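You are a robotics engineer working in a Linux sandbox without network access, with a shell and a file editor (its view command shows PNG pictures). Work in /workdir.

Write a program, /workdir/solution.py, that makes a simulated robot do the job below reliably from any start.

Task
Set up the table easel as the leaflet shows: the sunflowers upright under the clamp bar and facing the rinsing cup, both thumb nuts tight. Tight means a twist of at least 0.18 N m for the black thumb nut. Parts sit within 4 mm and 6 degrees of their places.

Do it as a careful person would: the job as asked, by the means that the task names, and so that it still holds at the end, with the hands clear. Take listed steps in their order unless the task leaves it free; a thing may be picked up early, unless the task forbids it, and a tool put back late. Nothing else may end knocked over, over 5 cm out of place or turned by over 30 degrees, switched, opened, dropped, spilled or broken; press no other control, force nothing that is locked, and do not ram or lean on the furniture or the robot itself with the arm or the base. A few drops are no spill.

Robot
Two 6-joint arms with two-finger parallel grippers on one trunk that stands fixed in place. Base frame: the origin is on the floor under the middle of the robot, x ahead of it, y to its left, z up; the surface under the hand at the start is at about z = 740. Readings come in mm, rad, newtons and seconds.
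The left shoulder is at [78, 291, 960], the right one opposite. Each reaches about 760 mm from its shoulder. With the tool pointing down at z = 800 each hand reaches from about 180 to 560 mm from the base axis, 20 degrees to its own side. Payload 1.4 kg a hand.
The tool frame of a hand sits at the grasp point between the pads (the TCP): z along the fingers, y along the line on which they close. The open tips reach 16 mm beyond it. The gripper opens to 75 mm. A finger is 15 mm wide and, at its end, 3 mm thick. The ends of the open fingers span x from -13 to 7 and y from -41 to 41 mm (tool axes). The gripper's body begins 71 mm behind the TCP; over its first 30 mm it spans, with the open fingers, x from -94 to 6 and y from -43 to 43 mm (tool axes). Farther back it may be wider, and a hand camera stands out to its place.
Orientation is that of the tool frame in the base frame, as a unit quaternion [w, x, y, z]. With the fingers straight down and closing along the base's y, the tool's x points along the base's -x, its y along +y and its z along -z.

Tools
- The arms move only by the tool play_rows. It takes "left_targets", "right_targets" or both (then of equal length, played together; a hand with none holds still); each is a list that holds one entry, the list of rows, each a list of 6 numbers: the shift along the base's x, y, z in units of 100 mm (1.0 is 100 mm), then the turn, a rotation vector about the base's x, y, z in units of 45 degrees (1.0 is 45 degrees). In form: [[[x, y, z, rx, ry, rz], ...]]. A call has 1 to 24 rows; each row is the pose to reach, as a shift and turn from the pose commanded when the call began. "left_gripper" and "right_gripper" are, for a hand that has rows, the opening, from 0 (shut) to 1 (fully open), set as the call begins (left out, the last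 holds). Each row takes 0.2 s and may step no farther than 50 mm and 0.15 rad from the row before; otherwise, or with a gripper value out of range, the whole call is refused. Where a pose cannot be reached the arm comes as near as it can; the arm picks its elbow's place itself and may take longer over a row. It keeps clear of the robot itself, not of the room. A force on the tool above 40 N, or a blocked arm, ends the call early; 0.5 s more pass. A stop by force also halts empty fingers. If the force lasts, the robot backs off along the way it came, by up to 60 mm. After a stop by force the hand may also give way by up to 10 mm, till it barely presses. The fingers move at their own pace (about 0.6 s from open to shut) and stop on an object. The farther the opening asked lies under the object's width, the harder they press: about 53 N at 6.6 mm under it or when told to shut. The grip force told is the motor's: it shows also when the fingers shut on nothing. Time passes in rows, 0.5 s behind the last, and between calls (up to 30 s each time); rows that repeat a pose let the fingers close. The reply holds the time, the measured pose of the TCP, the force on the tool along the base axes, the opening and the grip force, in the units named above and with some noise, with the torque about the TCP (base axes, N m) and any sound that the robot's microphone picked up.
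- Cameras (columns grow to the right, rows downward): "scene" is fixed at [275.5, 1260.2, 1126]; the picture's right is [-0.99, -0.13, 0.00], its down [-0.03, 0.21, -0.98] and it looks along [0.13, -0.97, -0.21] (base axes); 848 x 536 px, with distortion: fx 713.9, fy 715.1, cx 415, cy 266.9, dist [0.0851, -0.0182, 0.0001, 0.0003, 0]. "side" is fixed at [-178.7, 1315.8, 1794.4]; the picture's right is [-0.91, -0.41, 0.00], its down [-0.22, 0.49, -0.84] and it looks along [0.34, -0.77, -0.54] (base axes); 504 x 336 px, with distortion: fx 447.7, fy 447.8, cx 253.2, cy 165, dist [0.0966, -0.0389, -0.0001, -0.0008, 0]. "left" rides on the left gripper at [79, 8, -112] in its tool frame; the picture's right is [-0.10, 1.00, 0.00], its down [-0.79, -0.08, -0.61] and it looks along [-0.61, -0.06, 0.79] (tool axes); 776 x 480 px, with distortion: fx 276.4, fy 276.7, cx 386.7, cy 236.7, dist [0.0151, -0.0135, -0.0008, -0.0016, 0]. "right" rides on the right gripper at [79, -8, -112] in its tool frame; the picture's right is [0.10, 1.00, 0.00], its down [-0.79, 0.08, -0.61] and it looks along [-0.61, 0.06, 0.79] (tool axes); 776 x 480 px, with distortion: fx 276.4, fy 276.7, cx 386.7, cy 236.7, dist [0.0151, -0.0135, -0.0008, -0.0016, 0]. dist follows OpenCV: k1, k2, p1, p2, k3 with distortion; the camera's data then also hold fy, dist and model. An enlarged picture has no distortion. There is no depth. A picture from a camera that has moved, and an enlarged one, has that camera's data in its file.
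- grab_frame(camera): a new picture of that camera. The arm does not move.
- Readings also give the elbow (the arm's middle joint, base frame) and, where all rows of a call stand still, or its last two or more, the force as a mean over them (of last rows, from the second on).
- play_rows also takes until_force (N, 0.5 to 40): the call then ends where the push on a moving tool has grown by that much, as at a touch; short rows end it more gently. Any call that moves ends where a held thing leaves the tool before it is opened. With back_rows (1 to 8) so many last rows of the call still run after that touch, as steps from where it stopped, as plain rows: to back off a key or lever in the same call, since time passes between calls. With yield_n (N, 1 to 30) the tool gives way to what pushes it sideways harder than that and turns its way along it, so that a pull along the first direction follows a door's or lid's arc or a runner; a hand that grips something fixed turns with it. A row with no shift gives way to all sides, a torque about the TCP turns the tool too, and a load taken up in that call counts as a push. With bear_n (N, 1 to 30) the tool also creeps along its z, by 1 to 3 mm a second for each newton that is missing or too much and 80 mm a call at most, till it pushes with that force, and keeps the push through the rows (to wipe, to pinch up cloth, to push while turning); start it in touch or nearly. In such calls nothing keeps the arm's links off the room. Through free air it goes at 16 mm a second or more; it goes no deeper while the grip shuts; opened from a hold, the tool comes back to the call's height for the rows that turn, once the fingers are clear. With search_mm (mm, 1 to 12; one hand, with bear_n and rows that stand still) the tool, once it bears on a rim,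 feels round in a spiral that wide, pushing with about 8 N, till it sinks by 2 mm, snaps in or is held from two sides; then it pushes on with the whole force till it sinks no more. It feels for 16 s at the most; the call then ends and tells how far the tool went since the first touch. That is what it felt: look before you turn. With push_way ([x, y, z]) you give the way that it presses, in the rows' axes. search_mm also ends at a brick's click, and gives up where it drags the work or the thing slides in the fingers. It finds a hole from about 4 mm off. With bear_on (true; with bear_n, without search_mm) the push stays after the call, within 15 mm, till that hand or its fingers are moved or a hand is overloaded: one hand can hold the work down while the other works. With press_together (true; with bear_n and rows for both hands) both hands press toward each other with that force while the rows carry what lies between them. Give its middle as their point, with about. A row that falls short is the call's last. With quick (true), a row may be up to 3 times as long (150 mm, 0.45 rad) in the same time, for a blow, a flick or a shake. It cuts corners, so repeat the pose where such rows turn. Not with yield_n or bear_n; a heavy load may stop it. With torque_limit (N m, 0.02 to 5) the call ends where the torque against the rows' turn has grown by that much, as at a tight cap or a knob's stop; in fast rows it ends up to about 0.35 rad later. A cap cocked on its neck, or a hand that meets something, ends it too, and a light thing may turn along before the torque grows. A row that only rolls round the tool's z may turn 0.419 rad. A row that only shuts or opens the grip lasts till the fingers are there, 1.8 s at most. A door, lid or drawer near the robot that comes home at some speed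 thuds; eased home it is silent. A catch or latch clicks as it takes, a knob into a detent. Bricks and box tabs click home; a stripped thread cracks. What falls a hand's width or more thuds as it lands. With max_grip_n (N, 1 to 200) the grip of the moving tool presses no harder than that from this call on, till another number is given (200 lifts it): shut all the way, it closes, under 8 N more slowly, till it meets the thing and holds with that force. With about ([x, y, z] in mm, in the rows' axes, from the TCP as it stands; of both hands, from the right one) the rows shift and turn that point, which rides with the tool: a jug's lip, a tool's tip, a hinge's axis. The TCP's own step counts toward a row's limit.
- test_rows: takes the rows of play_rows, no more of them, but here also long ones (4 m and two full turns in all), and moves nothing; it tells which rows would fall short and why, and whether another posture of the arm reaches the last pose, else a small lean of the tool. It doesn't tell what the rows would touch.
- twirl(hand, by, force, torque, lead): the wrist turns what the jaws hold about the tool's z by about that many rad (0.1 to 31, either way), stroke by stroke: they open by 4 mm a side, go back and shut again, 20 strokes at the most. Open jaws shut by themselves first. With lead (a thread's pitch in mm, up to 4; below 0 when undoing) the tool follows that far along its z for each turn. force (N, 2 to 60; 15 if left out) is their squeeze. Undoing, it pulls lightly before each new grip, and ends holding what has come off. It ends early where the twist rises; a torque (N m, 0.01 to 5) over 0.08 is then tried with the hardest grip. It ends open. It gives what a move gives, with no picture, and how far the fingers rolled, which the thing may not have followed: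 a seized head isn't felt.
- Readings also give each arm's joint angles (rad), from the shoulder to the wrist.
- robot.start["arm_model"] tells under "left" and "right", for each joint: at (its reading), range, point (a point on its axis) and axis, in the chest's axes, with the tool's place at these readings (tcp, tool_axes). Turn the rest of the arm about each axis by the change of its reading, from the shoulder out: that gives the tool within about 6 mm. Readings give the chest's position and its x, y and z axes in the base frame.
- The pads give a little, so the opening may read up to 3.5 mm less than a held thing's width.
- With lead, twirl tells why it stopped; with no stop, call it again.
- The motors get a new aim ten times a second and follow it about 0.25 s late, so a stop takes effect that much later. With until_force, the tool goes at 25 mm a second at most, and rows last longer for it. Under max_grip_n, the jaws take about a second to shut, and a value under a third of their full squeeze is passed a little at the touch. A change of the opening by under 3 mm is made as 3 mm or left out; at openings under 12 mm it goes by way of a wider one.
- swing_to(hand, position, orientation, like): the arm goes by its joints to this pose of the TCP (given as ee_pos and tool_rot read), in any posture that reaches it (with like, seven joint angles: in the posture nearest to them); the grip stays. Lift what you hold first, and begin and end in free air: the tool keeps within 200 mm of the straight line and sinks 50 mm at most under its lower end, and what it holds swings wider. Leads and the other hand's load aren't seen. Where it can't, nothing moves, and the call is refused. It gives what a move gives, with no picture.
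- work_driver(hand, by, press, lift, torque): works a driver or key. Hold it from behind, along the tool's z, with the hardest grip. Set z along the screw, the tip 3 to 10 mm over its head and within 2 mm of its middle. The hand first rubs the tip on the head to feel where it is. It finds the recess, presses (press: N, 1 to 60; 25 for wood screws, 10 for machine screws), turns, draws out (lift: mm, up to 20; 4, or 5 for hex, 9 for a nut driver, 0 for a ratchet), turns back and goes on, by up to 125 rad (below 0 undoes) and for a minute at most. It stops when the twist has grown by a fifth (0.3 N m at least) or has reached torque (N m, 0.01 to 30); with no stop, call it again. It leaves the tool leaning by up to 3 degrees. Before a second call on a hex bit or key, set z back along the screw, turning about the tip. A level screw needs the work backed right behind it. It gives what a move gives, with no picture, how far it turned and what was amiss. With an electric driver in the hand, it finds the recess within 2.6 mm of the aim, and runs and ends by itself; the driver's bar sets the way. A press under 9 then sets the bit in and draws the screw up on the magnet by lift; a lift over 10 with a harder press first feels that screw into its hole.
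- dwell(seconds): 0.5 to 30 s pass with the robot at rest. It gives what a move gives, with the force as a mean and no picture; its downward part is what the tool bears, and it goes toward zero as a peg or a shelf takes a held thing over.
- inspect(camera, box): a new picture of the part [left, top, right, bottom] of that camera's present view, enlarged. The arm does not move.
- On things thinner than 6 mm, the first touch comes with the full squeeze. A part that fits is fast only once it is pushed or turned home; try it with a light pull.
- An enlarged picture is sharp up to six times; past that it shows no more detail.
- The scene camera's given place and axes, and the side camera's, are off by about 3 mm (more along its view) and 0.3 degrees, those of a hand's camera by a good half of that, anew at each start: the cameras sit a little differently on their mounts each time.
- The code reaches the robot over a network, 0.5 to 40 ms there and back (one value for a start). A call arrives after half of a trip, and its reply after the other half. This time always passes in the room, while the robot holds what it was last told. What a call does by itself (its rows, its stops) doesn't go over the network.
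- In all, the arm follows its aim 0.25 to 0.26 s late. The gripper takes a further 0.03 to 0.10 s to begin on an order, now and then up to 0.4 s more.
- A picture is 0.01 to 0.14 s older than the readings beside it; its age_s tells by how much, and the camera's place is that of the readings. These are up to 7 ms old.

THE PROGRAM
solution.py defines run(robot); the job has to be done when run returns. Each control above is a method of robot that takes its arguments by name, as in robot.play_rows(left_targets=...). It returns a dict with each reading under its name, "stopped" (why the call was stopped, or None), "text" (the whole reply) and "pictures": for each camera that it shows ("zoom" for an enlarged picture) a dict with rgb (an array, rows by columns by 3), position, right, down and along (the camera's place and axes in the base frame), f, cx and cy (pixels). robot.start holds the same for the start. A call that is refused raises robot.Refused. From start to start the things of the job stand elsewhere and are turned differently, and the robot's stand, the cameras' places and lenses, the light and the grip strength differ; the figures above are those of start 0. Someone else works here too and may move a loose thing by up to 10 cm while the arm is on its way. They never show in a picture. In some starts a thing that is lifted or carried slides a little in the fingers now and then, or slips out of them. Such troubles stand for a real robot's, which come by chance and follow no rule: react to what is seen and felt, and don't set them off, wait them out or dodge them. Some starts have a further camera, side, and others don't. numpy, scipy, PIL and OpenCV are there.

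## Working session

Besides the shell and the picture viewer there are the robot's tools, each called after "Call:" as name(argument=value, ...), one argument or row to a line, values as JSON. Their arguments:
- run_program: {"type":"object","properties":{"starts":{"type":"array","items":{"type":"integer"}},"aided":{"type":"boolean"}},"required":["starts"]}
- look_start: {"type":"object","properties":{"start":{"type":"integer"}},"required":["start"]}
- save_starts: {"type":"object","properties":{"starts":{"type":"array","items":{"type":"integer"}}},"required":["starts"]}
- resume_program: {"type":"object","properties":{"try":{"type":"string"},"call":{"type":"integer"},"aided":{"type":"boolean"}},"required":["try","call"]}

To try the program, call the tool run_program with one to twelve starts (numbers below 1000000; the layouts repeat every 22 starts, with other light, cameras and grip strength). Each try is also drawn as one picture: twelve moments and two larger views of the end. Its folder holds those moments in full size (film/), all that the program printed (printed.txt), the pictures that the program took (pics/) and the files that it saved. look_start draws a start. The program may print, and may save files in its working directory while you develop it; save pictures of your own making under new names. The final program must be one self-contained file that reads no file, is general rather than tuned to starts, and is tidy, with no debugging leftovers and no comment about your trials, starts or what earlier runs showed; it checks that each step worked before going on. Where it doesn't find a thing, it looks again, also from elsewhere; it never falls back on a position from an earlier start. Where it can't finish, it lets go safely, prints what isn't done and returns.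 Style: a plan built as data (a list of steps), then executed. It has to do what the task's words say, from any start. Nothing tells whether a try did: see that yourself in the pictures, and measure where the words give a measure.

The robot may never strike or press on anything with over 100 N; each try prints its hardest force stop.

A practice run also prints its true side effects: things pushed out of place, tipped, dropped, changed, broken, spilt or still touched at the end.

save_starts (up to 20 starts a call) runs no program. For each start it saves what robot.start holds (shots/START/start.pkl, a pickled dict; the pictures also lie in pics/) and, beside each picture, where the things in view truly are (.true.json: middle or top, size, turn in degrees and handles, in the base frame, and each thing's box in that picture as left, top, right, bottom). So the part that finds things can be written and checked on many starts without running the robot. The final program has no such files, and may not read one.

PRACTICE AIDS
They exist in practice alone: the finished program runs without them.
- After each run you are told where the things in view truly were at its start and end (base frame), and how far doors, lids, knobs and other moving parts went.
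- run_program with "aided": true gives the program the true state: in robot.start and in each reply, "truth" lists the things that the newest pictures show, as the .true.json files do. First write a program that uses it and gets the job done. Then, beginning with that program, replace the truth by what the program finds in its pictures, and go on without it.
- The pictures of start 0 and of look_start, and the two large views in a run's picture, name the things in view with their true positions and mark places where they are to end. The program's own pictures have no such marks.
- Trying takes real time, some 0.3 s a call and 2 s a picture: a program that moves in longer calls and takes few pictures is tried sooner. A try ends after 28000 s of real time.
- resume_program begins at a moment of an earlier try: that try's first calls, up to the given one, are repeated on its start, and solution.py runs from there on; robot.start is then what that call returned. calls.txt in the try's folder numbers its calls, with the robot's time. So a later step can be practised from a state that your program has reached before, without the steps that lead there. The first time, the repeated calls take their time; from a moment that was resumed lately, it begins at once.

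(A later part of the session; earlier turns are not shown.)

```bash
cd /workdir && cat src/c_view.py src/d_world.py
```

```text
# ---------------------------------------------------------------- pictures

Fit = namedtuple("Fit", "error information pull found expected support")


class View:
    """One picture with its lens; points are given in the camera's axes."""

    def __init__(self, picture):
        axes = np.column_stack([picture["right"], picture["down"], picture["along"]])
        u, _, vt = np.linalg.svd(axes)
        self.given = pose(picture["position"], u @ vt)
        self.f = np.array([picture["f"], picture.get("fy", picture["f"])], float)
        self.centre = np.array([picture["cx"], picture["cy"]], float)
        self.dist = np.asarray(picture.get("dist", np.zeros(5)), float)
        self.rgb = np.ascontiguousarray(picture["rgb"], np.uint8)
        self.size = np.array(self.rgb.shape[1::-1])
        self.smooth = cv2.GaussianBlur(self.rgb.astype(np.float32), (0, 0), 0.8)

    def project(self, P):
        z = np.maximum(P[..., 2], 1.0)
        x, y = np.clip(P[..., 0] / z, -2.2, 2.2), np.clip(P[..., 1] / z, -2.2, 2.2)
        k1, k2, p1, p2, k3 = self.dist
        r2 = np.minimum(x * x + y * y, 3.6)
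        k = 1 + r2 * (k1 + r2 * (k2 + r2 * k3))
        u = x * k + 2 * p1 * x * y + p2 * (r2 + 2 * x * x)
        v = y * k + 2 * p2 * x * y + p1 * (r2 + 2 * y * y)
        return np.stack([u, v], -1) * self.f + self.centre

    def rays(self, uv):
        K = np.array([[self.f[0], 0, self.centre[0]], [0, self.f[1], self.centre[1]], [0, 0, 1]])
        xy = cv2.undistortPoints(np.asarray(uv, float).reshape(-1, 1, 2), K, self.dist)[:, 0]
        return np.column_stack([xy, np.ones(len(xy))])

    def shows(self, P, border=4):
        uv = self.project(P)
        return (P[..., 2] > 15) & (uv > border).all(-1) & (uv < self.size - 1 - border).all(-1)

    def box(self, P):
        """The part of the picture that takes in the points, or None if they lie outside it."""
        if not self.shows(P, -20).any():
            return None
        uv = np.clip(self.project(P[P[:, 2] > 15]), 0, self.size)
        lo, hi = uv.min(0), uv.max(0)
        size = self.size * np.clip(((hi - lo) / self.size).max(), 1 / 6, 1.0)
        corner = np.clip((lo + hi - size) / 2, 0, self.size - size)
        return [int(v) for v in np.r_[corner, corner + size]]

    def enlarged(self, box):
        """The lens of an enlarged picture of this box, without its pixels."""
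        view, zoom = copy.copy(self), self.size[0] / (box[2] - box[0])
        view.f, view.centre = self.f * zoom, (self.centre - box[:2]) * zoom
        return view

    def colours(self, uv):
        uv = uv.astype(np.float32)
        return cv2.remap(self.smooth, uv[..., 0], uv[..., 1], cv2.INTER_LINEAR, borderMode=cv2.BORDER_REPLICATE)


def redness(rgb):
    return np.log((rgb[..., 0] + 6.0) / (rgb[..., 1] + 6.0))


def hidden(eye, P, bodies):
    """Which points lie behind any of the bodies, each given as (solid, pose, margin)."""
    out = np.zeros(len(P), bool)
    if not len(P):
        return out
    sight = unit(P - eye)
    for solid, T, grow in bodies:
        c = apply(T, solid.middle) - eye
        near = (c @ c - (sight @ c) ** 2 < (solid.radius + abs(grow)) ** 2) & ~out
        if near.any():
            back = inv(T)
            out[near] = solid.hides(apply(back, eye), apply(back, P[near]), grow)
    return out


class Edges:
    """The edge points of a part that a picture should show."""

    def __init__(self, view, camera, shape, T, bodies):
        eye = camera[:3, 3]
        rows, f1, f2 = shape.edges(apply(inv(T), eye))
        W = apply(T, rows[:, :3])
        W[np.abs(W[:, 2] - TABLE) < 0.45, 2] += 0.3
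        P = apply(inv(camera), W)
        turn = camera[:3, :3].T @ T[:3, :3]
        uv = view.project(P)
        along = view.project(P + 0.5 * rows[:, 3:6] @ turn.T) - uv
        length = np.linalg.norm(along, axis=1) + 1e-9
        scale = view.f[0] / np.maximum(P[:, 2], 1.0)
        grazing = (rows[:, 12] == OUTER) & (np.minimum(f1, f2) > 0) & (np.minimum(f1, f2) < 0.08)
        keep = view.shows(P) & (length > 0.12 * scale) & ~grazing
        keep[keep] = ~hidden(eye, W[keep], bodies + [(solid, T, -0.6) for solid in shape.solids])
        cells = np.column_stack([rows[:, 13], uv // 4])[keep]
        index = np.flatnonzero(keep)[np.sort(np.unique(cells, axis=0, return_index=True)[1])]
        rows, f1, f2, P = rows[index], f1[index], f2[index], P[index]
        self.view, self.wooden, self.edge = view, rows[:, 2] < shape.wood_below, rows[:, 13].astype(int)
        self.uv, self.along, self.scale = uv[index], along[index] / length[index, None], scale[index]
        self.normal = np.column_stack([self.along[:, 1], -self.along[:, 0]])
        outward = view.project(P + 0.3 * (rows[:, 6:9] + rows[:, 9:12]) @ turn.T) - self.uv
        self.normal *= np.where((outward * self.normal).sum(1) < 0, -1.0, 1.0)[:, None]
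        self.outline = (rows[:, 12] == OUTER) & (np.minimum(f1, f2) < 0)
        self.inner = rows[:, 12] == RIM
        n = self.normal * view.f / P[:, 2:]
        g = np.column_stack([n, -(n * P[:, :2]).sum(1) / P[:, 2]]) @ camera[:3, :3].T
        self.gradient = np.hstack([g, np.cross(W[index] - apply(T, shape.middle), g)])
        self.noise = np.hypot(0.35, 0.17 * self.scale)
        count = np.bincount(self.edge)[self.edge] if len(index) else np.zeros(0)
        self.share = 1.0 / (1.0 + count / 4.0)

    def __len__(self):
        return len(self.uv)

    def nearest(self, reach):
        """For each point and each whole offset across its edge: the offset and worth of the nearest real edge."""
        steps = np.arange(-reach - 4, reach + 5)
        uv = self.uv[:, None] + steps[:, None] * self.normal[:, None]
        rgb = sum(self.view.colours(uv + k * self.along[:, None]) for k in (-2, 0, 2)) / 3
        change = rgb[:, 4:-2] - rgb[:, 2:-4]
        tone = change.mean(-1)
        size = np.sqrt(tone ** 2 + 6.0 * ((change - tone[..., None]) ** 2).mean(-1))
        a, b, c = size[:, :-2], size[:, 1:-1], size[:, 2:]
        strength = b / (rgb[:, 4:-4].mean(-1) + 25.0)
        worth = (b >= a) & (b > c) & (strength > 0.028) & (b > 0.35 * maximum_filter1d(b, 9, axis=1))
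        worth = worth * strength / (strength + 0.05)
        if self.wooden.any():
            red = redness(rgb)
            inside, outside = red[:, 1:-7], red[:, 7:-1]
            wooden = np.where(self.outline[:, None], inside, np.minimum(inside, outside))
            wooden = np.where(self.inner[:, None], np.maximum(inside, outside), wooden)
            worth[self.wooden] *= np.clip((wooden[self.wooden] + 0.02) / 0.12, 0.0, 1.0)
        worth[worth < 0.15] = 0.0
        place = steps[4:-4] + np.clip(0.5 * (a - c) / np.minimum(a - 2 * b + c, -1e-9), -0.5, 0.5)
        index = np.arange(2 * reach + 1)
        below = np.maximum.accumulate(np.where(worth > 0, index, -1000), axis=1)
        above = np.minimum.accumulate(np.where(worth > 0, index, 1000)[:, ::-1], axis=1)[:, ::-1]
        pick = np.clip(np.where(index - below <= above - index, below, above), 0, 2 * reach)
        return np.take_along_axis(place, pick, 1), np.take_along_axis(worth, pick, 1)


def align(view, camera, shape, T, spread, bodies):
    """Fit a part's edges to a picture, from a pose T whose error (about its middle) has covariance `spread`.

    Returns the pose's error, the information that the picture holds on it, the share and the number of the
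    expected edges that were found, and what the found ones and all of them would tell of the pose.
    """
    middle = apply(T, shape.middle)
    stiff = np.linalg.inv(spread + np.diag([1e-4] * 3 + [1e-8] * 3))
    x, around, rng = np.zeros(6), spread, np.random.default_rng(0)
    for stage in range(5):
        edges = Edges(view, camera, shape, shifted(turned(T, x[3:], middle), x[:3]), bodies)
        if len(edges) < 10:
            return None
        G, each = edges.gradient, np.arange(len(edges))
        doubt = np.percentile(np.sqrt(np.maximum(((G @ around) * G).sum(1), 0)), 85)
        reach = int(np.clip(3 * doubt + 3 * edges.noise.max(), 4, 90))
        place, worth = edges.nearest(reach)
        moves = np.zeros((1, 6))
        if doubt > 1.0:
            draws = rng.standard_normal((int(np.clip(14 * doubt, 16, 160)), 6))
            moves = np.vstack([moves, 1.2 * draws @ np.linalg.cholesky(around + 1e-10 * np.eye(6)).T])
        pairs = (G[:, :, None] * G[:, None, :]).reshape(-1, 36)
        for width in (0.5, 0.35, 0.2, 0.1, 0.05, 0.0, 0.0, 0.0) if doubt > 1.0 else (0.0,) * 4:
            at = moves @ G.T
            column = np.clip(np.rint(at).astype(int) + reach, 0, 2 * reach)
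            found, soft = place[each, column], np.maximum(edges.noise, 0.4 * width * doubt)
            agree = worth[each, column] / (1 + ((found - at) / (2.5 * soft)) ** 2) ** 2
            weight = agree * edges.share / soft ** 2
            H, b = (weight @ pairs).reshape(-1, 6, 6), (weight * found) @ G
            moves = np.linalg.solve(H + stiff, (b - stiff @ x)[..., None])[..., 0]
        total = x + moves
        best = np.argmax(agree @ np.sqrt(edges.share) * 1.5 - 0.5 * ((total @ stiff) * total).sum(1))
        pull = b[best] + H[best] @ x
        x, moved = total[best], np.abs(moves[best] @ G.T).max()
        around = spread * (0.15 if moved > 12 and stage < 2 else 0.0) + np.linalg.inv(H[best] + stiff)
        if moved < 0.7:
            break
    hit = (worth[each, column[best]] > 0) & (np.abs(found[best] - at[best]) < 3.0 * edges.noise)
    weights = np.sqrt(edges.share)
    support = (np.array([hit, np.ones(len(hit))]) * edges.share / edges.noise ** 2 @ pairs).reshape(2, 6, 6)
    return Fit(x, H[best], pull, float(hit @ weights / weights.sum()), float(weights.sum()), support)
# ---------------------------------------------------------------- what is known of the scene

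SEEN = 0.62
PIVOT = np.array([400.0, 0.0, 850.0])
PLAY = np.array([0.12, 0.05, 0.02, 0.03, 0.10, 0.06]) * DEG
WOBBLE = np.array([0.07, 0.07, 0.07, 0.16, 0.13, 0.09]) * DEG
# An arm's errors: joint offsets, their slopes, passing errors, base shift and tilt, camera shift and tilt.
OFFSET, SLOPE, PASSING, BASE, MOUNT = (slice(6 * k, 6 * k + 6) for k in range(5))
ARM_DOUBT = np.r_[np.array([1.2, 0.8, 0.8, 2.0, 2.0, 2.0]) * DEG, np.array([0.2, 0.3, 0.2, 0.3, 0.45, 0.15]) * DEG, WOBBLE,
                  6.0, 6.0, 5.0, 0.4 * DEG, 0.7 * DEG, 1e-5, 1.5, 1.5, 2.2, np.full(3, 0.2 * DEG)]
CAMERA_DOUBT = np.r_[3.0, 3.0, 5.0, np.full(3, 0.3 * DEG)]
PARTS = dict(foot="foot", leaflet="leaflet", canvas="canvas", block="block", ledge="ledge", post1="post", post2="post",
             clamp="clamp", head="head", cup="cup", nut1="nut", nut2="nut")


def doubt(shift, turn):
    """Standard deviations of a pose: millimetres along and degrees about three axes."""
    return np.r_[np.ones(3) * shift, np.ones(3) * turn * DEG]


def carry(T, point=(0, 0, 0)):
    """Maps a small shift and turn in a frame's own axes, about a point of it, to one about PIVOT in base axes."""
    R = T[:3, :3]
    return np.block([[R, skew(apply(T, point) - PIVOT) @ R], [np.zeros((3, 3)), R]])


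def nudge(T, x, point=(0, 0, 0)):
    R, point = rot(x[3:]), np.asarray(point, float)
    return T @ pose(x[:3] + point - R @ point, R)


def besides(screens, part):
    return [body for owner, bodies in screens.items() if owner is not part for body in bodies]


class Part:
    def __init__(self, name, kind, first):
        self.name, self.kind, self.shape = name, kind, SHAPES[kind]
        self.at = slice(first, first + 6)
        self.parent = self.local = self.rest = self.last = None
        self.sure = self.fitted = False

    @property
    def known(self):
        return self.local is not None


class World:
    """A Kalman filter over the arms' errors, the cameras' errors and the poses of the parts."""

    def __init__(self, start):
        self.arm = {"left": 0, "right": 30}
        self.fixed = {"scene": slice(60, 66), "side": slice(66, 72)}
        self.parts = {name: Part(name, kind, 72 + 6 * k) for k, (name, kind) in enumerate(PARTS.items())}
        self.x = np.zeros(72 + 6 * len(PARTS))
        self.P = np.diag(np.r_[ARM_DOUBT, ARM_DOUBT, CAMERA_DOUBT, CAMERA_DOUBT, np.ones(6 * len(PARTS))] ** 2)
        self.lens = {name: View(picture) for name, picture in start["pictures"].items()}
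        self.q, self.play, self.mount, self.opening = {}, {}, {}, {}
        self.flex = {hand: np.zeros(6) for hand in SIDE}
        for hand in SIDE:
            self.errors(hand)[OFFSET][1], self.errors(hand)[BASE][4] = 0.6 * DEG, -0.8 * DEG
            self.q[hand], self.play[hand] = joints_of(hand, start["arm_model"][hand]["at"]), np.zeros(6)
            self.mount[hand] = inv(forward(hand, self.q[hand])) @ self.lens[hand].given
            self.opening[hand] = start[hand + "_width"]

    def errors(self, hand):
        return self.x[self.arm[hand]:self.arm[hand] + 30]

    def present(self):
        return [part for part in self.parts.values() if part.known]

    def held(self, hand):
        return next((part for part in self.parts.values() if part.parent == hand), None)

    def carrier(self, part):
        """The hand that carries a part, by itself or by what it sits on; None if it stands on the table."""
        return self.carrier(part.parent) if isinstance(part.parent, Part) else part.parent

    # The arms

    @staticmethod
    def bends(q):
        bend = q - (0.0, 0.4, 1.5, 1.0, 0.0, 0.0)
        bend[..., 3] = np.tanh(3 * (math.pi - q[..., 1:4].sum(-1)) - 1.0)
        return bend

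    def twist(self, hand, q):
        e = self.errors(hand)
        return e[OFFSET] + e[SLOPE] * self.bends(q) + e[PASSING] + self.play[hand] + self.flex[hand]

    def base(self, hand):
        return nudge(np.eye(4), self.errors(hand)[BASE], arm_base(hand))

    def tool(self, hand, q=None):
        """The tool's true pose at these joint readings."""
        q = self.q[hand] if q is None else q
        return self.base(hand) @ forward(hand, q + self.twist(hand, q))

    def joints(self, hand, T):
        """The joint readings at which the tool truly has this pose."""
        q = inverse(hand, inv(self.base(hand)) @ T)
        return q - self.twist(hand, q - self.twist(hand, q))

    def balls(self, hand, q=None, palm=True):
        """Centres and radii of balls that cover an arm."""
        q = self.q[hand] if q is None else q
        points, axes, T = chain(hand, q + self.twist(hand, q))
        centres, radii = arm_balls(points, axes)
        if palm:
            centres, radii = np.vstack([centres, apply(T, PALM_BALLS[:, :3])]), np.r_[radii, PALM_BALLS[:, 3]]
        return apply(self.base(hand), centres), radii

    def moved(self, hand, q):
        step = q - self.q[hand]
        self.q[hand] = q
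        self.play[hand] = np.clip(self.play[hand] - step, -PLAY, PLAY)
        kept = np.exp(-np.maximum(np.abs(step) - 0.0012, 0) / 0.06 - max(np.linalg.norm(step) - 0.003, 0) / 0.3)
        i = np.arange(6) + self.arm[hand] + PASSING.start
        self.x[i] *= kept
        self.P[i] *= kept[:, None]
        self.P[:, i] *= kept
        self.P[i, i] += WOBBLE ** 2 * (1 - kept ** 2)

    def flexed(self, hand, flex):
        """The links bend under a push by this much more than the joints read."""
        i = np.arange(6) + self.arm[hand] + PASSING.start
        self.P[i, i] += np.minimum(0.4 * np.abs(flex - self.flex[hand]), WOBBLE) ** 2
        self.flex[hand] = flex

    # Frames: a hand's name, a part, or None for the room

    def place(self, frame):
        if frame is None:
            return np.eye(4)
        return self.tool(frame) if isinstance(frame, str) else self.place(frame.parent) @ frame.local

    def sensitivity(self, frame):
        if isinstance(frame, Part):
            J = self.sensitivity(frame.parent)
            J[:, frame.at] = carry(self.place(frame), frame.shape.middle)
            return J
        J = np.zeros((6, len(self.x)))
        if frame is not None:
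            q, base = self.q[frame], self.base(frame)
            points, axes, _ = chain(frame, q + self.twist(frame, q))
            axes = axes @ base[:3, :3].T
            joints = np.vstack([np.cross(axes, PIVOT - apply(base, points)).T, axes.T])
            J[:, self.arm[frame]:self.arm[frame] + 24] = np.hstack(
                [joints, joints * self.bends(q), joints, carry(base, arm_base(frame))])
        return J

    def camera(self, name):
        if name in SIDE:
            return nudge(self.tool(name) @ self.mount[name], self.errors(name)[MOUNT])
        return nudge(self.lens[name].given, self.x[self.fixed[name]])

    def camera_sensitivity(self, name):
        J = self.sensitivity(name if name in SIDE else None)
        at = slice(self.arm[name] + MOUNT.start, self.arm[name] + MOUNT.stop) if name in SIDE else self.fixed[name]
        J[:, at] = carry(self.camera(name))
        return J

    def spread(self, a, b, point):
        """The covariance of frame a's pose against frame b's, about a point, in base axes."""
        J = np.linalg.solve(carry(pose(point)), self.sensitivity(a) - self.sensitivity(b))
        return J @ self.P @ J.T

    # Changing what is known

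    def remember(self):
        return self.x.copy(), self.P.copy(), [part.local for part in self.parts.values()]

    def recall(self, memory):
        self.x, self.P = memory[0].copy(), memory[1].copy()
        for part, local in zip(self.parts.values(), memory[2]):
            part.local = local

    def put(self, part, parent, local, sigma):
        part.parent, part.local, part.sure = parent, local, True
        self.P[part.at] = self.P[:, part.at] = 0.0
        self.loosen(part, sigma)

    def loosen(self, part, sigma, axes=None):
        """The part may have moved by sigma along and about the given axes (its own, if none are given)."""
        A = np.eye(6) if axes is None else np.linalg.solve(carry(self.place(part), part.shape.middle), carry(axes))
        self.P[part.at, part.at] += A @ np.diag(np.square(sigma)) @ A.T

    def attach(self, part, parent):
        T = self.place(part)
        A = np.eye(len(self.x))
        A[part.at] += np.linalg.solve(carry(T, part.shape.middle), self.sensitivity(part.parent) - self.sensitivity(parent))
        self.P = A @ self.P @ A.T
        part.parent, part.local = parent, inv(self.place(parent)) @ T

    def relabel(self, part, turn):
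        """Give a symmetric part another of its equivalent frames."""
        A = np.kron(np.eye(2), turn[:3, :3].T)
        part.local = part.local @ turn
        self.P[part.at] = A @ self.P[part.at]
        self.P[:, part.at] = self.P[:, part.at] @ A.T

    def learn(self, J, information, pull):
        PJ = self.P @ J.T
        gain = PJ @ np.linalg.inv(np.eye(len(J)) + information @ J @ PJ)
        dx = gain @ pull
        self.P -= gain @ information @ PJ.T
        self.P = (self.P + self.P.T) / 2
        self.x[:72] += dx[:72]
        for part in self.present():
            part.local = nudge(part.local, dx[part.at], part.shape.middle)

    def assume(self, part, frame, local, axes, sigma):
        """Take in that a part has this pose in a frame, to within sigma along and about the given axes."""
        J = np.linalg.solve(carry(axes), self.sensitivity(part) - self.sensitivity(frame))
        D = inv(axes) @ self.place(frame) @ local @ inv(self.place(part)) @ axes
        self.learn(J, np.diag(sigma ** -2.0), np.r_[D[:3, 3], rotvec(D[:3, :3])] / sigma ** 2)

    # Pictures

    def arm_bodies(self, hand, q=None, margin=6.0, opening=None):
        q = self.q[hand] if q is None else q
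        T, half = self.tool(hand, q), (self.opening[hand] if opening is None else opening) / 2
        bodies = [(FINGERS[s], T @ pose((0, s * half, 0)), margin / 3) for s in (-1, 1)]
        bodies += [(solid, T, margin) for solid in PALM]
        return bodies + [(BALL, pose(c), r) for c, r in zip(*self.balls(hand, q, palm=False))]

    def screens(self, camera, q=None):
        """Everything that may stand in a camera's way, by owner; for a hand's camera, with that arm in posture q."""
        bodies = {part: [(solid, T, -0.6) for T in [self.place(part)] for solid in part.shape.solids]
                  for part in self.present() if part.sure}
        for hand in SIDE:
            arm = self.arm_bodies(hand, q if hand == camera else None)
            bodies[hand] = arm[:4] + arm[6:] if hand == camera else arm
        return {**bodies, None: [(CHEST, np.eye(4), 5.0)]}

    def fit(self, view, camera, part, screens=None, spread=None):
        T = self.place(part)
        J = np.linalg.solve(carry(pose(apply(T, part.shape.middle))),
                            self.sensitivity(part) - self.camera_sensitivity(camera))
        spread = J @ self.P @ J.T if spread is None else spread
        return J, align(view, self.camera(camera), part.shape, T, spread, besides(screens or self.screens(camera), part))

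    def take_in(self, part, J, fit):
        floor = np.diag((doubt(1.0, 0.3) if part.kind == "leaflet" else doubt(0.08, 0.04)) ** 2)
        soften = np.linalg.inv(np.eye(6) + fit.information @ floor) * (0.3 if part.kind in ("leaflet", "canvas") else 1.0)
        self.learn(J, soften @ fit.information, soften @ fit.pull)

    def see(self, view, camera, parts=None):
        """Refine the parts from a picture; returns the fit of each that should show in it."""
        result, screens = {}, self.screens(camera)
        for part in parts or sorted(self.present(), key=lambda p: (p.shape.wood_below < 0, -p.shape.radius)):
            J, fit = self.fit(view, camera, part, screens) if part.sure else (None, None)
            if fit is None:
                continue
            result[part.name] = fit
            if fit.found > SEEN:
                self.take_in(part, J, fit)
                if np.abs(fit.error[:3]).max() > 1.0:
                    screens = self.screens(camera)
        return result
```

```bash
cd /workdir && cat src/e_space.py src/h_plan.py
```

```text
# ---------------------------------------------------------------- room to move

CRUISE = 20.0
JOINT_COST = np.array([1.6, 1.4, 1.2, 0.9, 0.9, 0.7])


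class Space:
    """What one arm, with this opening and this load, has to keep clear of.

    `load` is a list of (shape, pose in the tool's frame); `scene` maps parts to their poses.
    """

    def __init__(self, world, hand, opening, load=(), scene=None, alone=False, upright=False, trunk=True):
        self.world, self.hand, self.load, self.upright = world, hand, list(load), upright
        if scene is None:
            scene = {part: world.place(part) for part in world.present() if world.carrier(part) != hand}
        skin = hand_skin(opening)
        self.own = len(skin)
        self.points = np.vstack([skin] + [apply(local, shape.skin) for shape, local in load])
        self.spare = np.zeros(len(self.points))
        self.spare[:self.own] = np.clip(-0.07 * skin[:, 2], 0.0, 7.0)
        self.centre = (self.points.min(0) + self.points.max(0)) / 2
        self.radius = np.linalg.norm(self.points - self.centre, axis=1).max() + 40.0
        self.bodies = [(solid, inv(T), 8.0 if part.kind == "leaflet" else 0.0)
                       for part, T in scene.items() for solid in part.shape.solids]
        self.bodies += [(solid, np.eye(4), 5.0) for solid in TRUNK + SURROUNDINGS if trunk]
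        self.other = None if alone else world.balls(OTHER[hand])

    def hand_clearance(self, T):
        """The least gap (mm, 40 at most) between the hand or its load and the things around, for an array of poses."""
        P, centre = apply(T, self.points), apply(T, self.centre[None])[:, 0]
        gaps = np.minimum((P[..., 2] - self.spare).min(1) - TABLE, 40.0)
        for solid, back, extra in self.bodies:
            near = solid.distance(apply(back, centre)) < self.radius
            if near.any():
                distances = solid.distance(apply(back, P[near])) - self.spare - extra
                gaps[near] = np.minimum(gaps[near], distances.min(1))
        return gaps

    def clearance(self, q):
        """The same for the whole arm, for an array of postures."""
        T = self.world.tool(self.hand, q)
        P = apply(T, self.points)
        balls, radii = self.world.balls(self.hand, q, palm=False)
        gaps = np.minimum(self.hand_clearance(T), (balls[..., 2] - radii).min(1) - 8.0 - TABLE)
        for solid, back, extra in self.bodies:
            gaps = np.minimum(gaps, (solid.distance(apply(back, balls[:, 3:])) - radii[3:]).min(1) - 6.0 - extra)
        gaps = np.minimum(gaps, self.gap_to_balls(P[:, :self.own:3], balls[:, :5], radii[:5]) + 5.0)
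        if self.load:
            gaps = np.minimum(gaps, self.gap_to_balls(P[:, self.own::2], balls[:, :12], radii[:12]))
        if self.other is not None:
            gaps = np.minimum(gaps, self.gap_to_other(q))
        if self.upright:
            gaps[(T @ self.load[0][1])[:, 2, 2] < math.cos(14 * DEG)] = -1.0
        return gaps

    def gap_to_other(self, q):
        centres, sizes = self.other
        balls, radii = self.world.balls(self.hand, q, palm=False)
        links = (np.linalg.norm(balls[:, :, None] - centres, axis=-1) - radii[:, None] - sizes).min((1, 2))
        return np.minimum(links, self.gap_to_balls(apply(self.world.tool(self.hand, q), self.points[::2]), centres[None], sizes)) - 8.0

    @staticmethod
    def gap_to_balls(P, centres, radii):
        squares = (P * P).sum(-1)[..., None] - 2 * P @ centres.swapaxes(1, 2) + (centres * centres).sum(-1)[:, None]
        return (np.sqrt(np.maximum(squares.min(1), 0.0)) - radii).min(1)

    def route(self, start, goal, tries=500):
        """Postures that lead from start to goal by free straight stretches in joint space, or None."""
        ends, rng = np.array([start, goal]), np.random.default_rng(0)
        tight = np.minimum(self.clearance(ends), CRUISE) - 2.0
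        narrow = min(slack(ends).min() - 0.01, 0.03)

        def free(a, b):
            """The postures on the way from a to b, as far as it is free, and whether that is all the way."""
            q = np.linspace(a, b, int(span(b - a) / 0.06) + 3)
            need = np.minimum((tight + 35.0 * span(q[:, None] - ends)).min(1), CRUISE)
            for first in range(1, len(q), 5):
                some = slice(first, first + 5)
                blocked = (self.clearance(q[some]) < need[some]) | (slack(q[some]) < narrow)
                if blocked.any():
                    return q[:first + blocked.argmax()], False
            return q, True

        def grow(tree, target):
            """A tree holds ways from one end; lengthen the one that ends nearest to the target."""
            way = tree[span(np.array([way[-1] for way in tree]) - target).argmin()]
            q, arrived = free(way[-1], target)
            tree += [way + [posture] for posture in q[1:][::-1][0 if arrived else 1::5][::-1]]
            return way + [target] if arrived else None

        if free(start, goal)[1]:
            return [start, goal]
        trees = [[[start]], [[goal]]]
        for k in range(tries):
            tree, count = trees[k % 2], len(trees[k % 2])
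            grow(tree, self.near(tree[rng.integers(count)][-1], rng))
            rest = len(tree) > count and grow(trees[1 - k % 2], tree[-1][-1])
            if rest:
                way = tree[-1] + rest[-2::-1]
                return straightened(way[::-1] if k % 2 else way, lambda a, b: free(a, b)[1], rng)
        return None

    def near(self, q, rng):
        """A posture to try from q: by the joints, or with the tool shifted (mostly up and back) and turned about the vertical."""
        if rng.random() < 0.35 and not self.upright:
            return np.clip(q + rng.normal(0, 0.6, 6) / JOINT_COST, Q_LOW, Q_HIGH)
        T = forward(self.hand, q)
        shift = rng.normal(50 * EZ - 40 * T[:3, 2], 70) * rng.uniform(0.4, 1.6)
        return inverse(self.hand, shifted(turned(T, rng.normal(0, 0.5) * rng.random() * EZ, T[:3, 3]), shift))


def span(step):
    return np.linalg.norm(step * JOINT_COST, axis=-1)


def straightened(way, free, rng):
    """The way without needless corners, and with those that stay drawn in."""
    for _ in range(3):
        short, done = [way[0]], 0
        for k in range(1, len(way)):
            if k > done:
                done = next((j for j in range(len(way) - 1, k, -1) if free(short[-1], way[j])), k)
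                short.append(way[done])
        way = short
        for k in range(1, len(way) - 1):
            corner = way[k] + rng.uniform(0.2, 0.5) * ((way[k - 1] + way[k + 1]) / 2 - way[k])
            if free(way[k - 1], corner) and free(corner, way[k + 1]):
                way[k] = corner
    return way
# ---------------------------------------------------------------- choosing grasps and places

Hold = namedtuple("Hold", "hand index tool width tilt score")
LIFT, HOVER, GAPE, NONE = 40.0, 14.0, 20.0, -np.inf
STROKE = 7
RELAY_COST = 2.2


def backoff(T, distance):
    """Tool poses drawn back from a grasp, along the fingers and upward."""
    B, closing = T.copy(), T[..., :3, 1]
    B[..., :3, 3] += distance * unit(0.6 * (EZ - closing * closing[..., 2:]) - T[..., :3, 2])
    return B


def ease(room):
    """A score for a posture's distance from the arm's limits."""
    return np.where(room > 0.025, np.log(np.clip(room / 0.3, 0.02, 1.0)), NONE)


def roominess(gaps):
    return np.where(gaps > 1.5, 0.6 * np.log(np.clip(gaps / 5.5, 0.02, 1.0)), NONE)


def over_stroke(scores, count=STROKE):
    """For each turn of a round grasp: the worst score on a clockwise stroke from there."""
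    return np.min([np.roll(scores, k, axis=-1) for k in range(count)], axis=0)


def rocked(T, tools, tilt):
    """Grasps that meet a standing part at a slant, and the same once the part has been tipped to suit them."""
    pads, R = apply(tools.reshape(-1, 4, 4), PAD[None])[:, 0], rot(T[:3, 0] * tilt)
    first = pose(R=R) @ tools.reshape(-1, 4, 4)
    first[:, :3, 3] += pads - pads @ R.T
    return first.reshape(tools.shape), turned(np.eye(4), T[:3, 0] * tilt, T[:3, 3]) @ tools


class FloorPlan:
    """The table from above: for each point, how far it is from the nearest thing and from the known rim."""

    CELL, CORNER, SIZE = 4.0, np.array([100.0, -800.0]), (400, 230)

    def __init__(self, scene, rim):
        free, table = np.ones(self.SIZE, np.uint8), np.zeros(self.SIZE, np.uint8)
        for part, T in scene.items():
            for solid in part.shape.solids:
                cv2.fillConvexPoly(free, cv2.convexHull(self.cells(apply(T, solid.corners))), 0)
        cv2.fillConvexPoly(table, cv2.convexHull(self.cells(rim)), 1)
        self.free = cv2.distanceTransform(free, cv2.DIST_L2, 5) * self.CELL
        self.outside = cv2.distanceTransform(1 - table, cv2.DIST_L2, 5) * self.CELL

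    def cells(self, P):
        return np.clip(np.rint((P[..., :2] - self.CORNER) / self.CELL), 0, np.array(self.SIZE[::-1]) - 1).astype(np.int32)

    def room(self, shape, poses, overhang=0.0):
        """The gap around a part for an array of poses; negative where it may not be on the table."""
        i, j = np.moveaxis(self.cells(apply(poses, shape.skin[::1 + len(shape.skin) // 400])), -1, 0)
        return np.where(self.outside[j, i].max(1) > overhang, -1.0, self.free[j, i].min(1))


class Planner:
    def __init__(self, world):
        self.world, self.rim = world, None
        self.fits = {name: self.fitting_grasps(name) for name in SEATS}

    def scene(self, *without):
        """The poses of all that stands on the table, but for these parts and what sits on them."""
        world = self.world
        return {part: world.place(part) for part in world.present()
                if not world.carrier(part) and part not in without and part.parent not in without}

    def assembled(self, site, name):
        """The easel at a site, as it stands before the named part goes on."""
        parts, names = self.world.parts, list(SEATS)
        return {parts["foot"]: site, **{parts[n]: site @ SEATS[n].pose for n in names[:names.index(name)]}}

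    def fitting_grasps(self, name):
        """Which grasps leave the hand clear of the easel as the part goes on."""
        part, seat, site = self.world.parts[name], SEATS[name], flat_pose(0, 0, 0)
        grasps, scene = GRASPS[part.kind], self.assembled(site, name)
        gaps = np.zeros(grasps.poses.shape[:2])
        for width in np.unique(grasps.widths):
            tools = (site @ seat.pose @ grasps.poses[grasps.widths == width]).reshape(-1, 4, 4)
            space = Space(self.world, "left", width + GAPE / 2, scene=scene, alone=True, trunk=False)
            gaps[grasps.widths == width] = space.hand_clearance(tools).reshape(-1, gaps.shape[1])
        return gaps > 1.5

    def holds(self, hand, part, T, scene, rise=LIFT, among=True, tilt=0.0, gape=GAPE):
        """Scores [grasp, symmetry] for taking hold of a part at T and raising it, or for the reverse."""
        grasps = GRASPS[part.kind]
        tools, gripped = rocked(T, T @ grasps.poses, tilt)
        stages = [tools, backoff(tools, 25.0), backoff(tools, 55.0), shifted(gripped, rise / 2 * EZ), shifted(gripped, rise * EZ)]
        q = self.world.joints(hand, np.array(stages))
        scores = np.where(among, ease(slack(q).min(0)), NONE)
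        for width in np.unique(grasps.widths):
            gaps = np.full(scores.shape, 40.0)
            around = Space(self.world, hand, min(width + gape, 75.0), scene={**scene, part: T}, alone=True)
            lifting = Space(self.world, hand, width, scene=scene, alone=True)
            for postures, space in zip(q, [around] * 3 + [lifting] * 2):
                left = (scores > NONE) & (gaps > 1.5) & (grasps.widths == width)[:, None]
                if left.any():
                    gaps[left] = np.minimum(gaps[left], space.clearance(postures[left]))
            scores = scores + roominess(gaps)
        return scores

    def seat_scores(self, hand, part, site, scene):
        """Scores [grasp, symmetry] for putting the part in its place."""
        seat = SEATS[part.name]
        scores = self.holds(hand, part, site @ seat.pose, scene, seat.mouths[0][0] + HOVER, self.fits[part.name], gape=GAPE * 0.7)
        return (over_stroke(scores) if part.kind == "nut" else scores) + GRASPS[part.kind].worth[:, None]

    def best_hold(self, part, T, scene, uses):
        """The best way to pick a part up, given for each hand what each grasp is good for."""
        grasps, best = GRASPS[part.kind], None
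        for tilt in (0, 7, -7, 13, -13, 19, -19, 25, -25) if part.kind == "canvas" else (0,):
            for hand, use in uses.items():
                use = use - abs(tilt) / 9
                if use.max() > (best.score if best else NONE):
                    scores = self.holds(hand, part, T, scene, among=(use > NONE)[:, None], tilt=tilt * DEG) + use[:, None]
                    g, k = np.unravel_index(scores.argmax(), scores.shape)
                    if scores[g, k] > (best.score if best else NONE):
                        best = Hold(hand, g, grasps.poses[g, k], grasps.widths[g], tilt * DEG, scores[g, k])
        return best

    def transfer(self, part, site, scene):
        """How to pick a part up, and where on the table to put it first (None: it goes straight to its place)."""
        T = self.world.place(part)
        uses = {hand: self.seat_scores(hand, part, site, scene).max(1) for hand in SIDE}
        ideal = max(use.max() for use in uses.values()) - RELAY_COST
        hold = self.best_hold(part, T, scene, uses)
        if ideal > (hold.score if hold else NONE) and not (hold and part.kind == "canvas"):
            first, spot = self.relay(part, T, scene, uses)
            if first and first.score > (hold.score if hold else NONE):
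                return first, spot
        return hold, None

    def regrip(self, part, seat, scene):
        """A hold on a part that is on its way down to its seat, by which to take it there."""
        grasps, T = GRASPS[part.kind], self.world.place(part)
        scores = np.array([self.holds(hand, part, T, scene, 10.0, gape=0.7 * GAPE) + self.holds(hand, part, seat, scene, 10.0, gape=0.7 * GAPE)
                           for hand in SIDE]) + grasps.worth[:, None]
        h, g, k = np.unravel_index(scores.argmax(), scores.shape)
        return Hold(list(SIDE)[h], g, grasps.poses[g, k], grasps.widths[g], 0.0, scores.max()) if scores.max() > NONE else None

    def stroke(self, hand, part, seat, among=True):
        """The hold from which a hand turns a nut best, and how far (rad) it can turn it clockwise."""
        grasps = GRASPS["nut"]
        scores = self.holds(hand, part, seat, self.scene(part), 1.0, among, gape=0.7 * GAPE)
        runs = np.array([over_stroke(scores, count) + 2.0 * math.log(count - 1) for count in range(4, 15)]) + grasps.worth[:, None]
        n, g, k = np.unravel_index(runs.argmax(), runs.shape)
        return Hold(hand, g, grasps.poses[g, k], grasps.widths[g], 0.0, runs.max()), (n + 3) * 15 * DEG

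    def aside(self, hold, part):
        """A free spot on the table where a held part can be put down as it lay."""
        scene, grasps = self.scene(), GRASPS[part.kind]
        spots, room = self.spots(part, part.rest, scene)
        room = room + ease(slack(self.world.joints(hold.hand, spots[:, None] @ grasps.poses[hold.index]))).max(1)
        only = (np.arange(len(grasps.worth)) == hold.index)[:, None]
        tried = [part.rest] if part.kind == "canvas" else [*spots[np.argsort(-room)[:20]], part.rest]
        return next((spot for spot in tried if self.holds(hold.hand, part, spot, scene, among=only).max() > NONE), part.rest)

    def spots(self, part, rest, scene):
        """Free poses on the table for a part that lies as in `rest`, and a score for the room around each."""
        turns = range(0, 360, 20) if len(SYMMETRY[part.kind]) < 24 else (0,)
        middle = apply(rest, part.shape.middle)[:2]
        lowest = apply(rest, part.shape.corners)[:, 2].min()
        poses = np.array([flat_pose(x, y, a * DEG) for x in range(300, 600, 30) for y in range(-420, 421, 30) for a in turns])
        poses = poses @ shifted(rest, -np.r_[middle, lowest])
        room = FloorPlan(scene, self.rim).room(part.shape, poses, overhang=12.0)
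        return poses[room > 18], np.log(np.minimum(room[room > 18] / 70, 1.0))

    def relay(self, part, T, scene, uses):
        """A hold and a spot on the table from which the part can go on to its place."""
        grasps = GRASPS[part.kind]
        picks = {hand: self.holds(hand, part, T, scene).max(1) + grasps.worth for hand in SIDE}
        spots, guess = self.spots(part, T, scene)
        for scores in (picks, uses):
            legs = [np.full(len(spots), NONE)]
            for hand, score in scores.items():
                for g in np.argsort(-score)[:min(12, (score > NONE).sum())]:
                    legs.append(ease(slack(self.world.joints(hand, spots[:, None] @ grasps.poses[g]))).max(1) + score[g])
            guess = guess + np.max(legs, axis=0)
        for k in np.argsort(-guess)[:min(12, (guess > NONE).sum())]:
            onward = self.best_hold(part, spots[k], scene, uses)
            first = onward and self.best_hold(part, T, scene, {
                hand: self.holds(hand, part, spots[k], scene, among=(picks[hand] > NONE)[:, None]).max(1) + grasps.worth
                for hand in SIDE})
            if first:
                return first._replace(score=min(first.score, onward.score) - RELAY_COST), spots[k]
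        return None, None

    # Where the foot should stand

    def rough_ratings(self, sites, names):
        """[step, site]: how well the arms reach each step's place, going by their joints alone."""
        world, ratings = self.world, []
        for k, name in enumerate(names):
            part, seat = world.parts[name], SEATS[name]
            grasps, best = GRASPS[part.kind], np.full(len(sites), NONE)
            for hand in SIDE:
                T = world.place(part)
                direct = np.max([ease(slack(world.joints(hand, rocked(T, T @ grasps.poses, tilt * DEG)[0]))).max(1) - abs(tilt) / 9
                                 for tilt in ((0, 13, -13, 25, -25) if part.kind == "canvas" else (0,))], axis=0)
                direct = np.maximum(direct, -7.0 if part.kind == "canvas" else -RELAY_COST) + grasps.worth
                for g in np.flatnonzero(self.fits[name].any(1)):
                    tools = sites[:, None] @ seat.pose @ grasps.poses[g, self.fits[name][g] | (part.kind == "nut")]
                    room = np.minimum(slack(inverse(hand, tools)), slack(inverse(hand, shifted(tools, (seat.mouths[0][0] + HOVER) * EZ))))
                    wrist = tools[..., :3, 3] - 200 * tools[..., :3, 2]
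                    scores = np.where((wrist[..., 0] < 240) & (wrist[..., 2] < 930), NONE, ease(room - 0.03))
                    best = np.maximum(best, (over_stroke(scores, STROKE + 1) if part.kind == "nut" else scores).max(1) + direct[g])
            ratings.append(best)
        return np.array(ratings)

    def rating(self, site, names):
        """The same for one site, with all that is in the way."""
        ratings = []
        for name in names:
            part, easel = self.world.parts[name], self.assembled(site, name)
            hold = self.transfer(part, site, {**self.scene(part, *easel), **easel})[0]
            ratings.append(hold.score if hold else NONE)
        return np.array(ratings)

    @staticmethod
    def total(ratings, names):
        """One figure for the steps' ratings. The next step counts most, and after the posts the foot can move again."""
        weights = np.array([0.25 if "post" in names[0] and "post" not in name else 1.0 for name in names])
        return np.maximum(ratings.T, -12.0 - 40.0 * 0.4 ** np.arange(len(names))) @ weights

    def better_site(self, names):
        """A hold on the foot and the poses to take it through, if the coming steps are easier elsewhere."""
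        world, foot = self.world, self.world.parts["foot"]
        here, scene = world.place(foot), self.scene(foot)
        sites = np.array([flat_pose(x, y, a * DEG) for x in range(350, 600, 25) for y in range(-250, 251, 25) for a in range(0, 360, 15)])
        room = FloorPlan(scene, self.rim).room(foot.shape, sites, overhang=25.0)
        sites, room = sites[room > 14], room[room > 14]
        guess = self.total(self.rough_ratings(sites, names), names) + 1.2 * np.log(np.minimum(room / 70, 1.0))
        standard, best, tried = self.total(self.rating(here, names), names) + 1.5, None, 0
        for _ in range(25):
            if not len(guess) or guess.max() < standard or tried == 3:
                break
            site = sites[guess.argmax()]
            guess[(np.abs(sites[:, :2, 3] - site[:2, 3]).max(1) < 30) & (sites[:, :2, 0] @ site[:2, 0] > 0.95)] = NONE
            move = self.foot_move(here, site, scene)
            if move:
                tried, score = tried + 1, self.total(self.rating(site, names), names)
                if score > standard:
                    standard, best = score + 0.5, move
        return best

    def foot_move(self, here, site, scene):
        """Slide the foot where the way is free; while it is bare it may be lifted over what lies between."""
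        world, foot = self.world, self.world.parts["foot"]
        grasps = GRASPS["foot"]
        riders = {part: world.place(part) for part in world.present() if part.parent is foot}
        shift, turn, best = site[:3, 3] - here[:3, 3], wrap(yaw_of(site) - yaw_of(here)), None
        for rise in (0.0,) if riders else (0.0, 42.0):
            plan = FloorPlan({p: T for p, T in scene.items() if apply(T, p.shape.corners)[:, 2].max() > TABLE + rise - 14}, self.rim)
            for angle in (turn, turn - math.copysign(2 * math.pi, turn)):
                way = np.array([shifted(turned(here, s * angle * EZ, here[:3, 3]), s * shift) for s in np.linspace(0, 1, 13)])
                if abs(angle) > 4.0 or plan.room(foot.shape, way[1:], overhang=45.0).min() < 8:
                    continue
                way = np.concatenate([[here], shifted(way, rise * EZ), [site]])
                for hand in SIDE:
                    q = world.joints(hand, way[:, None] @ grasps.poses[:, 0])
                    steady = (np.abs(np.diff(q[1:-1], axis=0)).max((0, 2)) < 0.7) & ((grasps.worth > -0.6) | (rise == 0))
                    scores = np.where(steady, ease(slack(q).min(0)) + grasps.worth, NONE) - rise / 60
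                    among = (scores > (best[0].score if best else NONE))[:, None]
                    scores += self.holds(hand, foot, here, {**scene, **riders}, 1.0, among)[:, 0]
                    moved = {part: site @ part.local for part in riders}
                    scores += self.holds(hand, foot, site, {**scene, **moved}, 1.0, (scores > NONE)[:, None])[:, 0]
                    space = Space(world, hand, grasps.widths[0], scene=scene, alone=True)
                    for g in np.argsort(-scores)[:4]:
                        if scores[g] > (best[0].score if best else NONE) and space.clearance(q[:, g]).min() > 6:
                            best = Hold(hand, g, grasps.poses[g, 0], grasps.widths[g], 0.0, scores[g]), way
        return best
```

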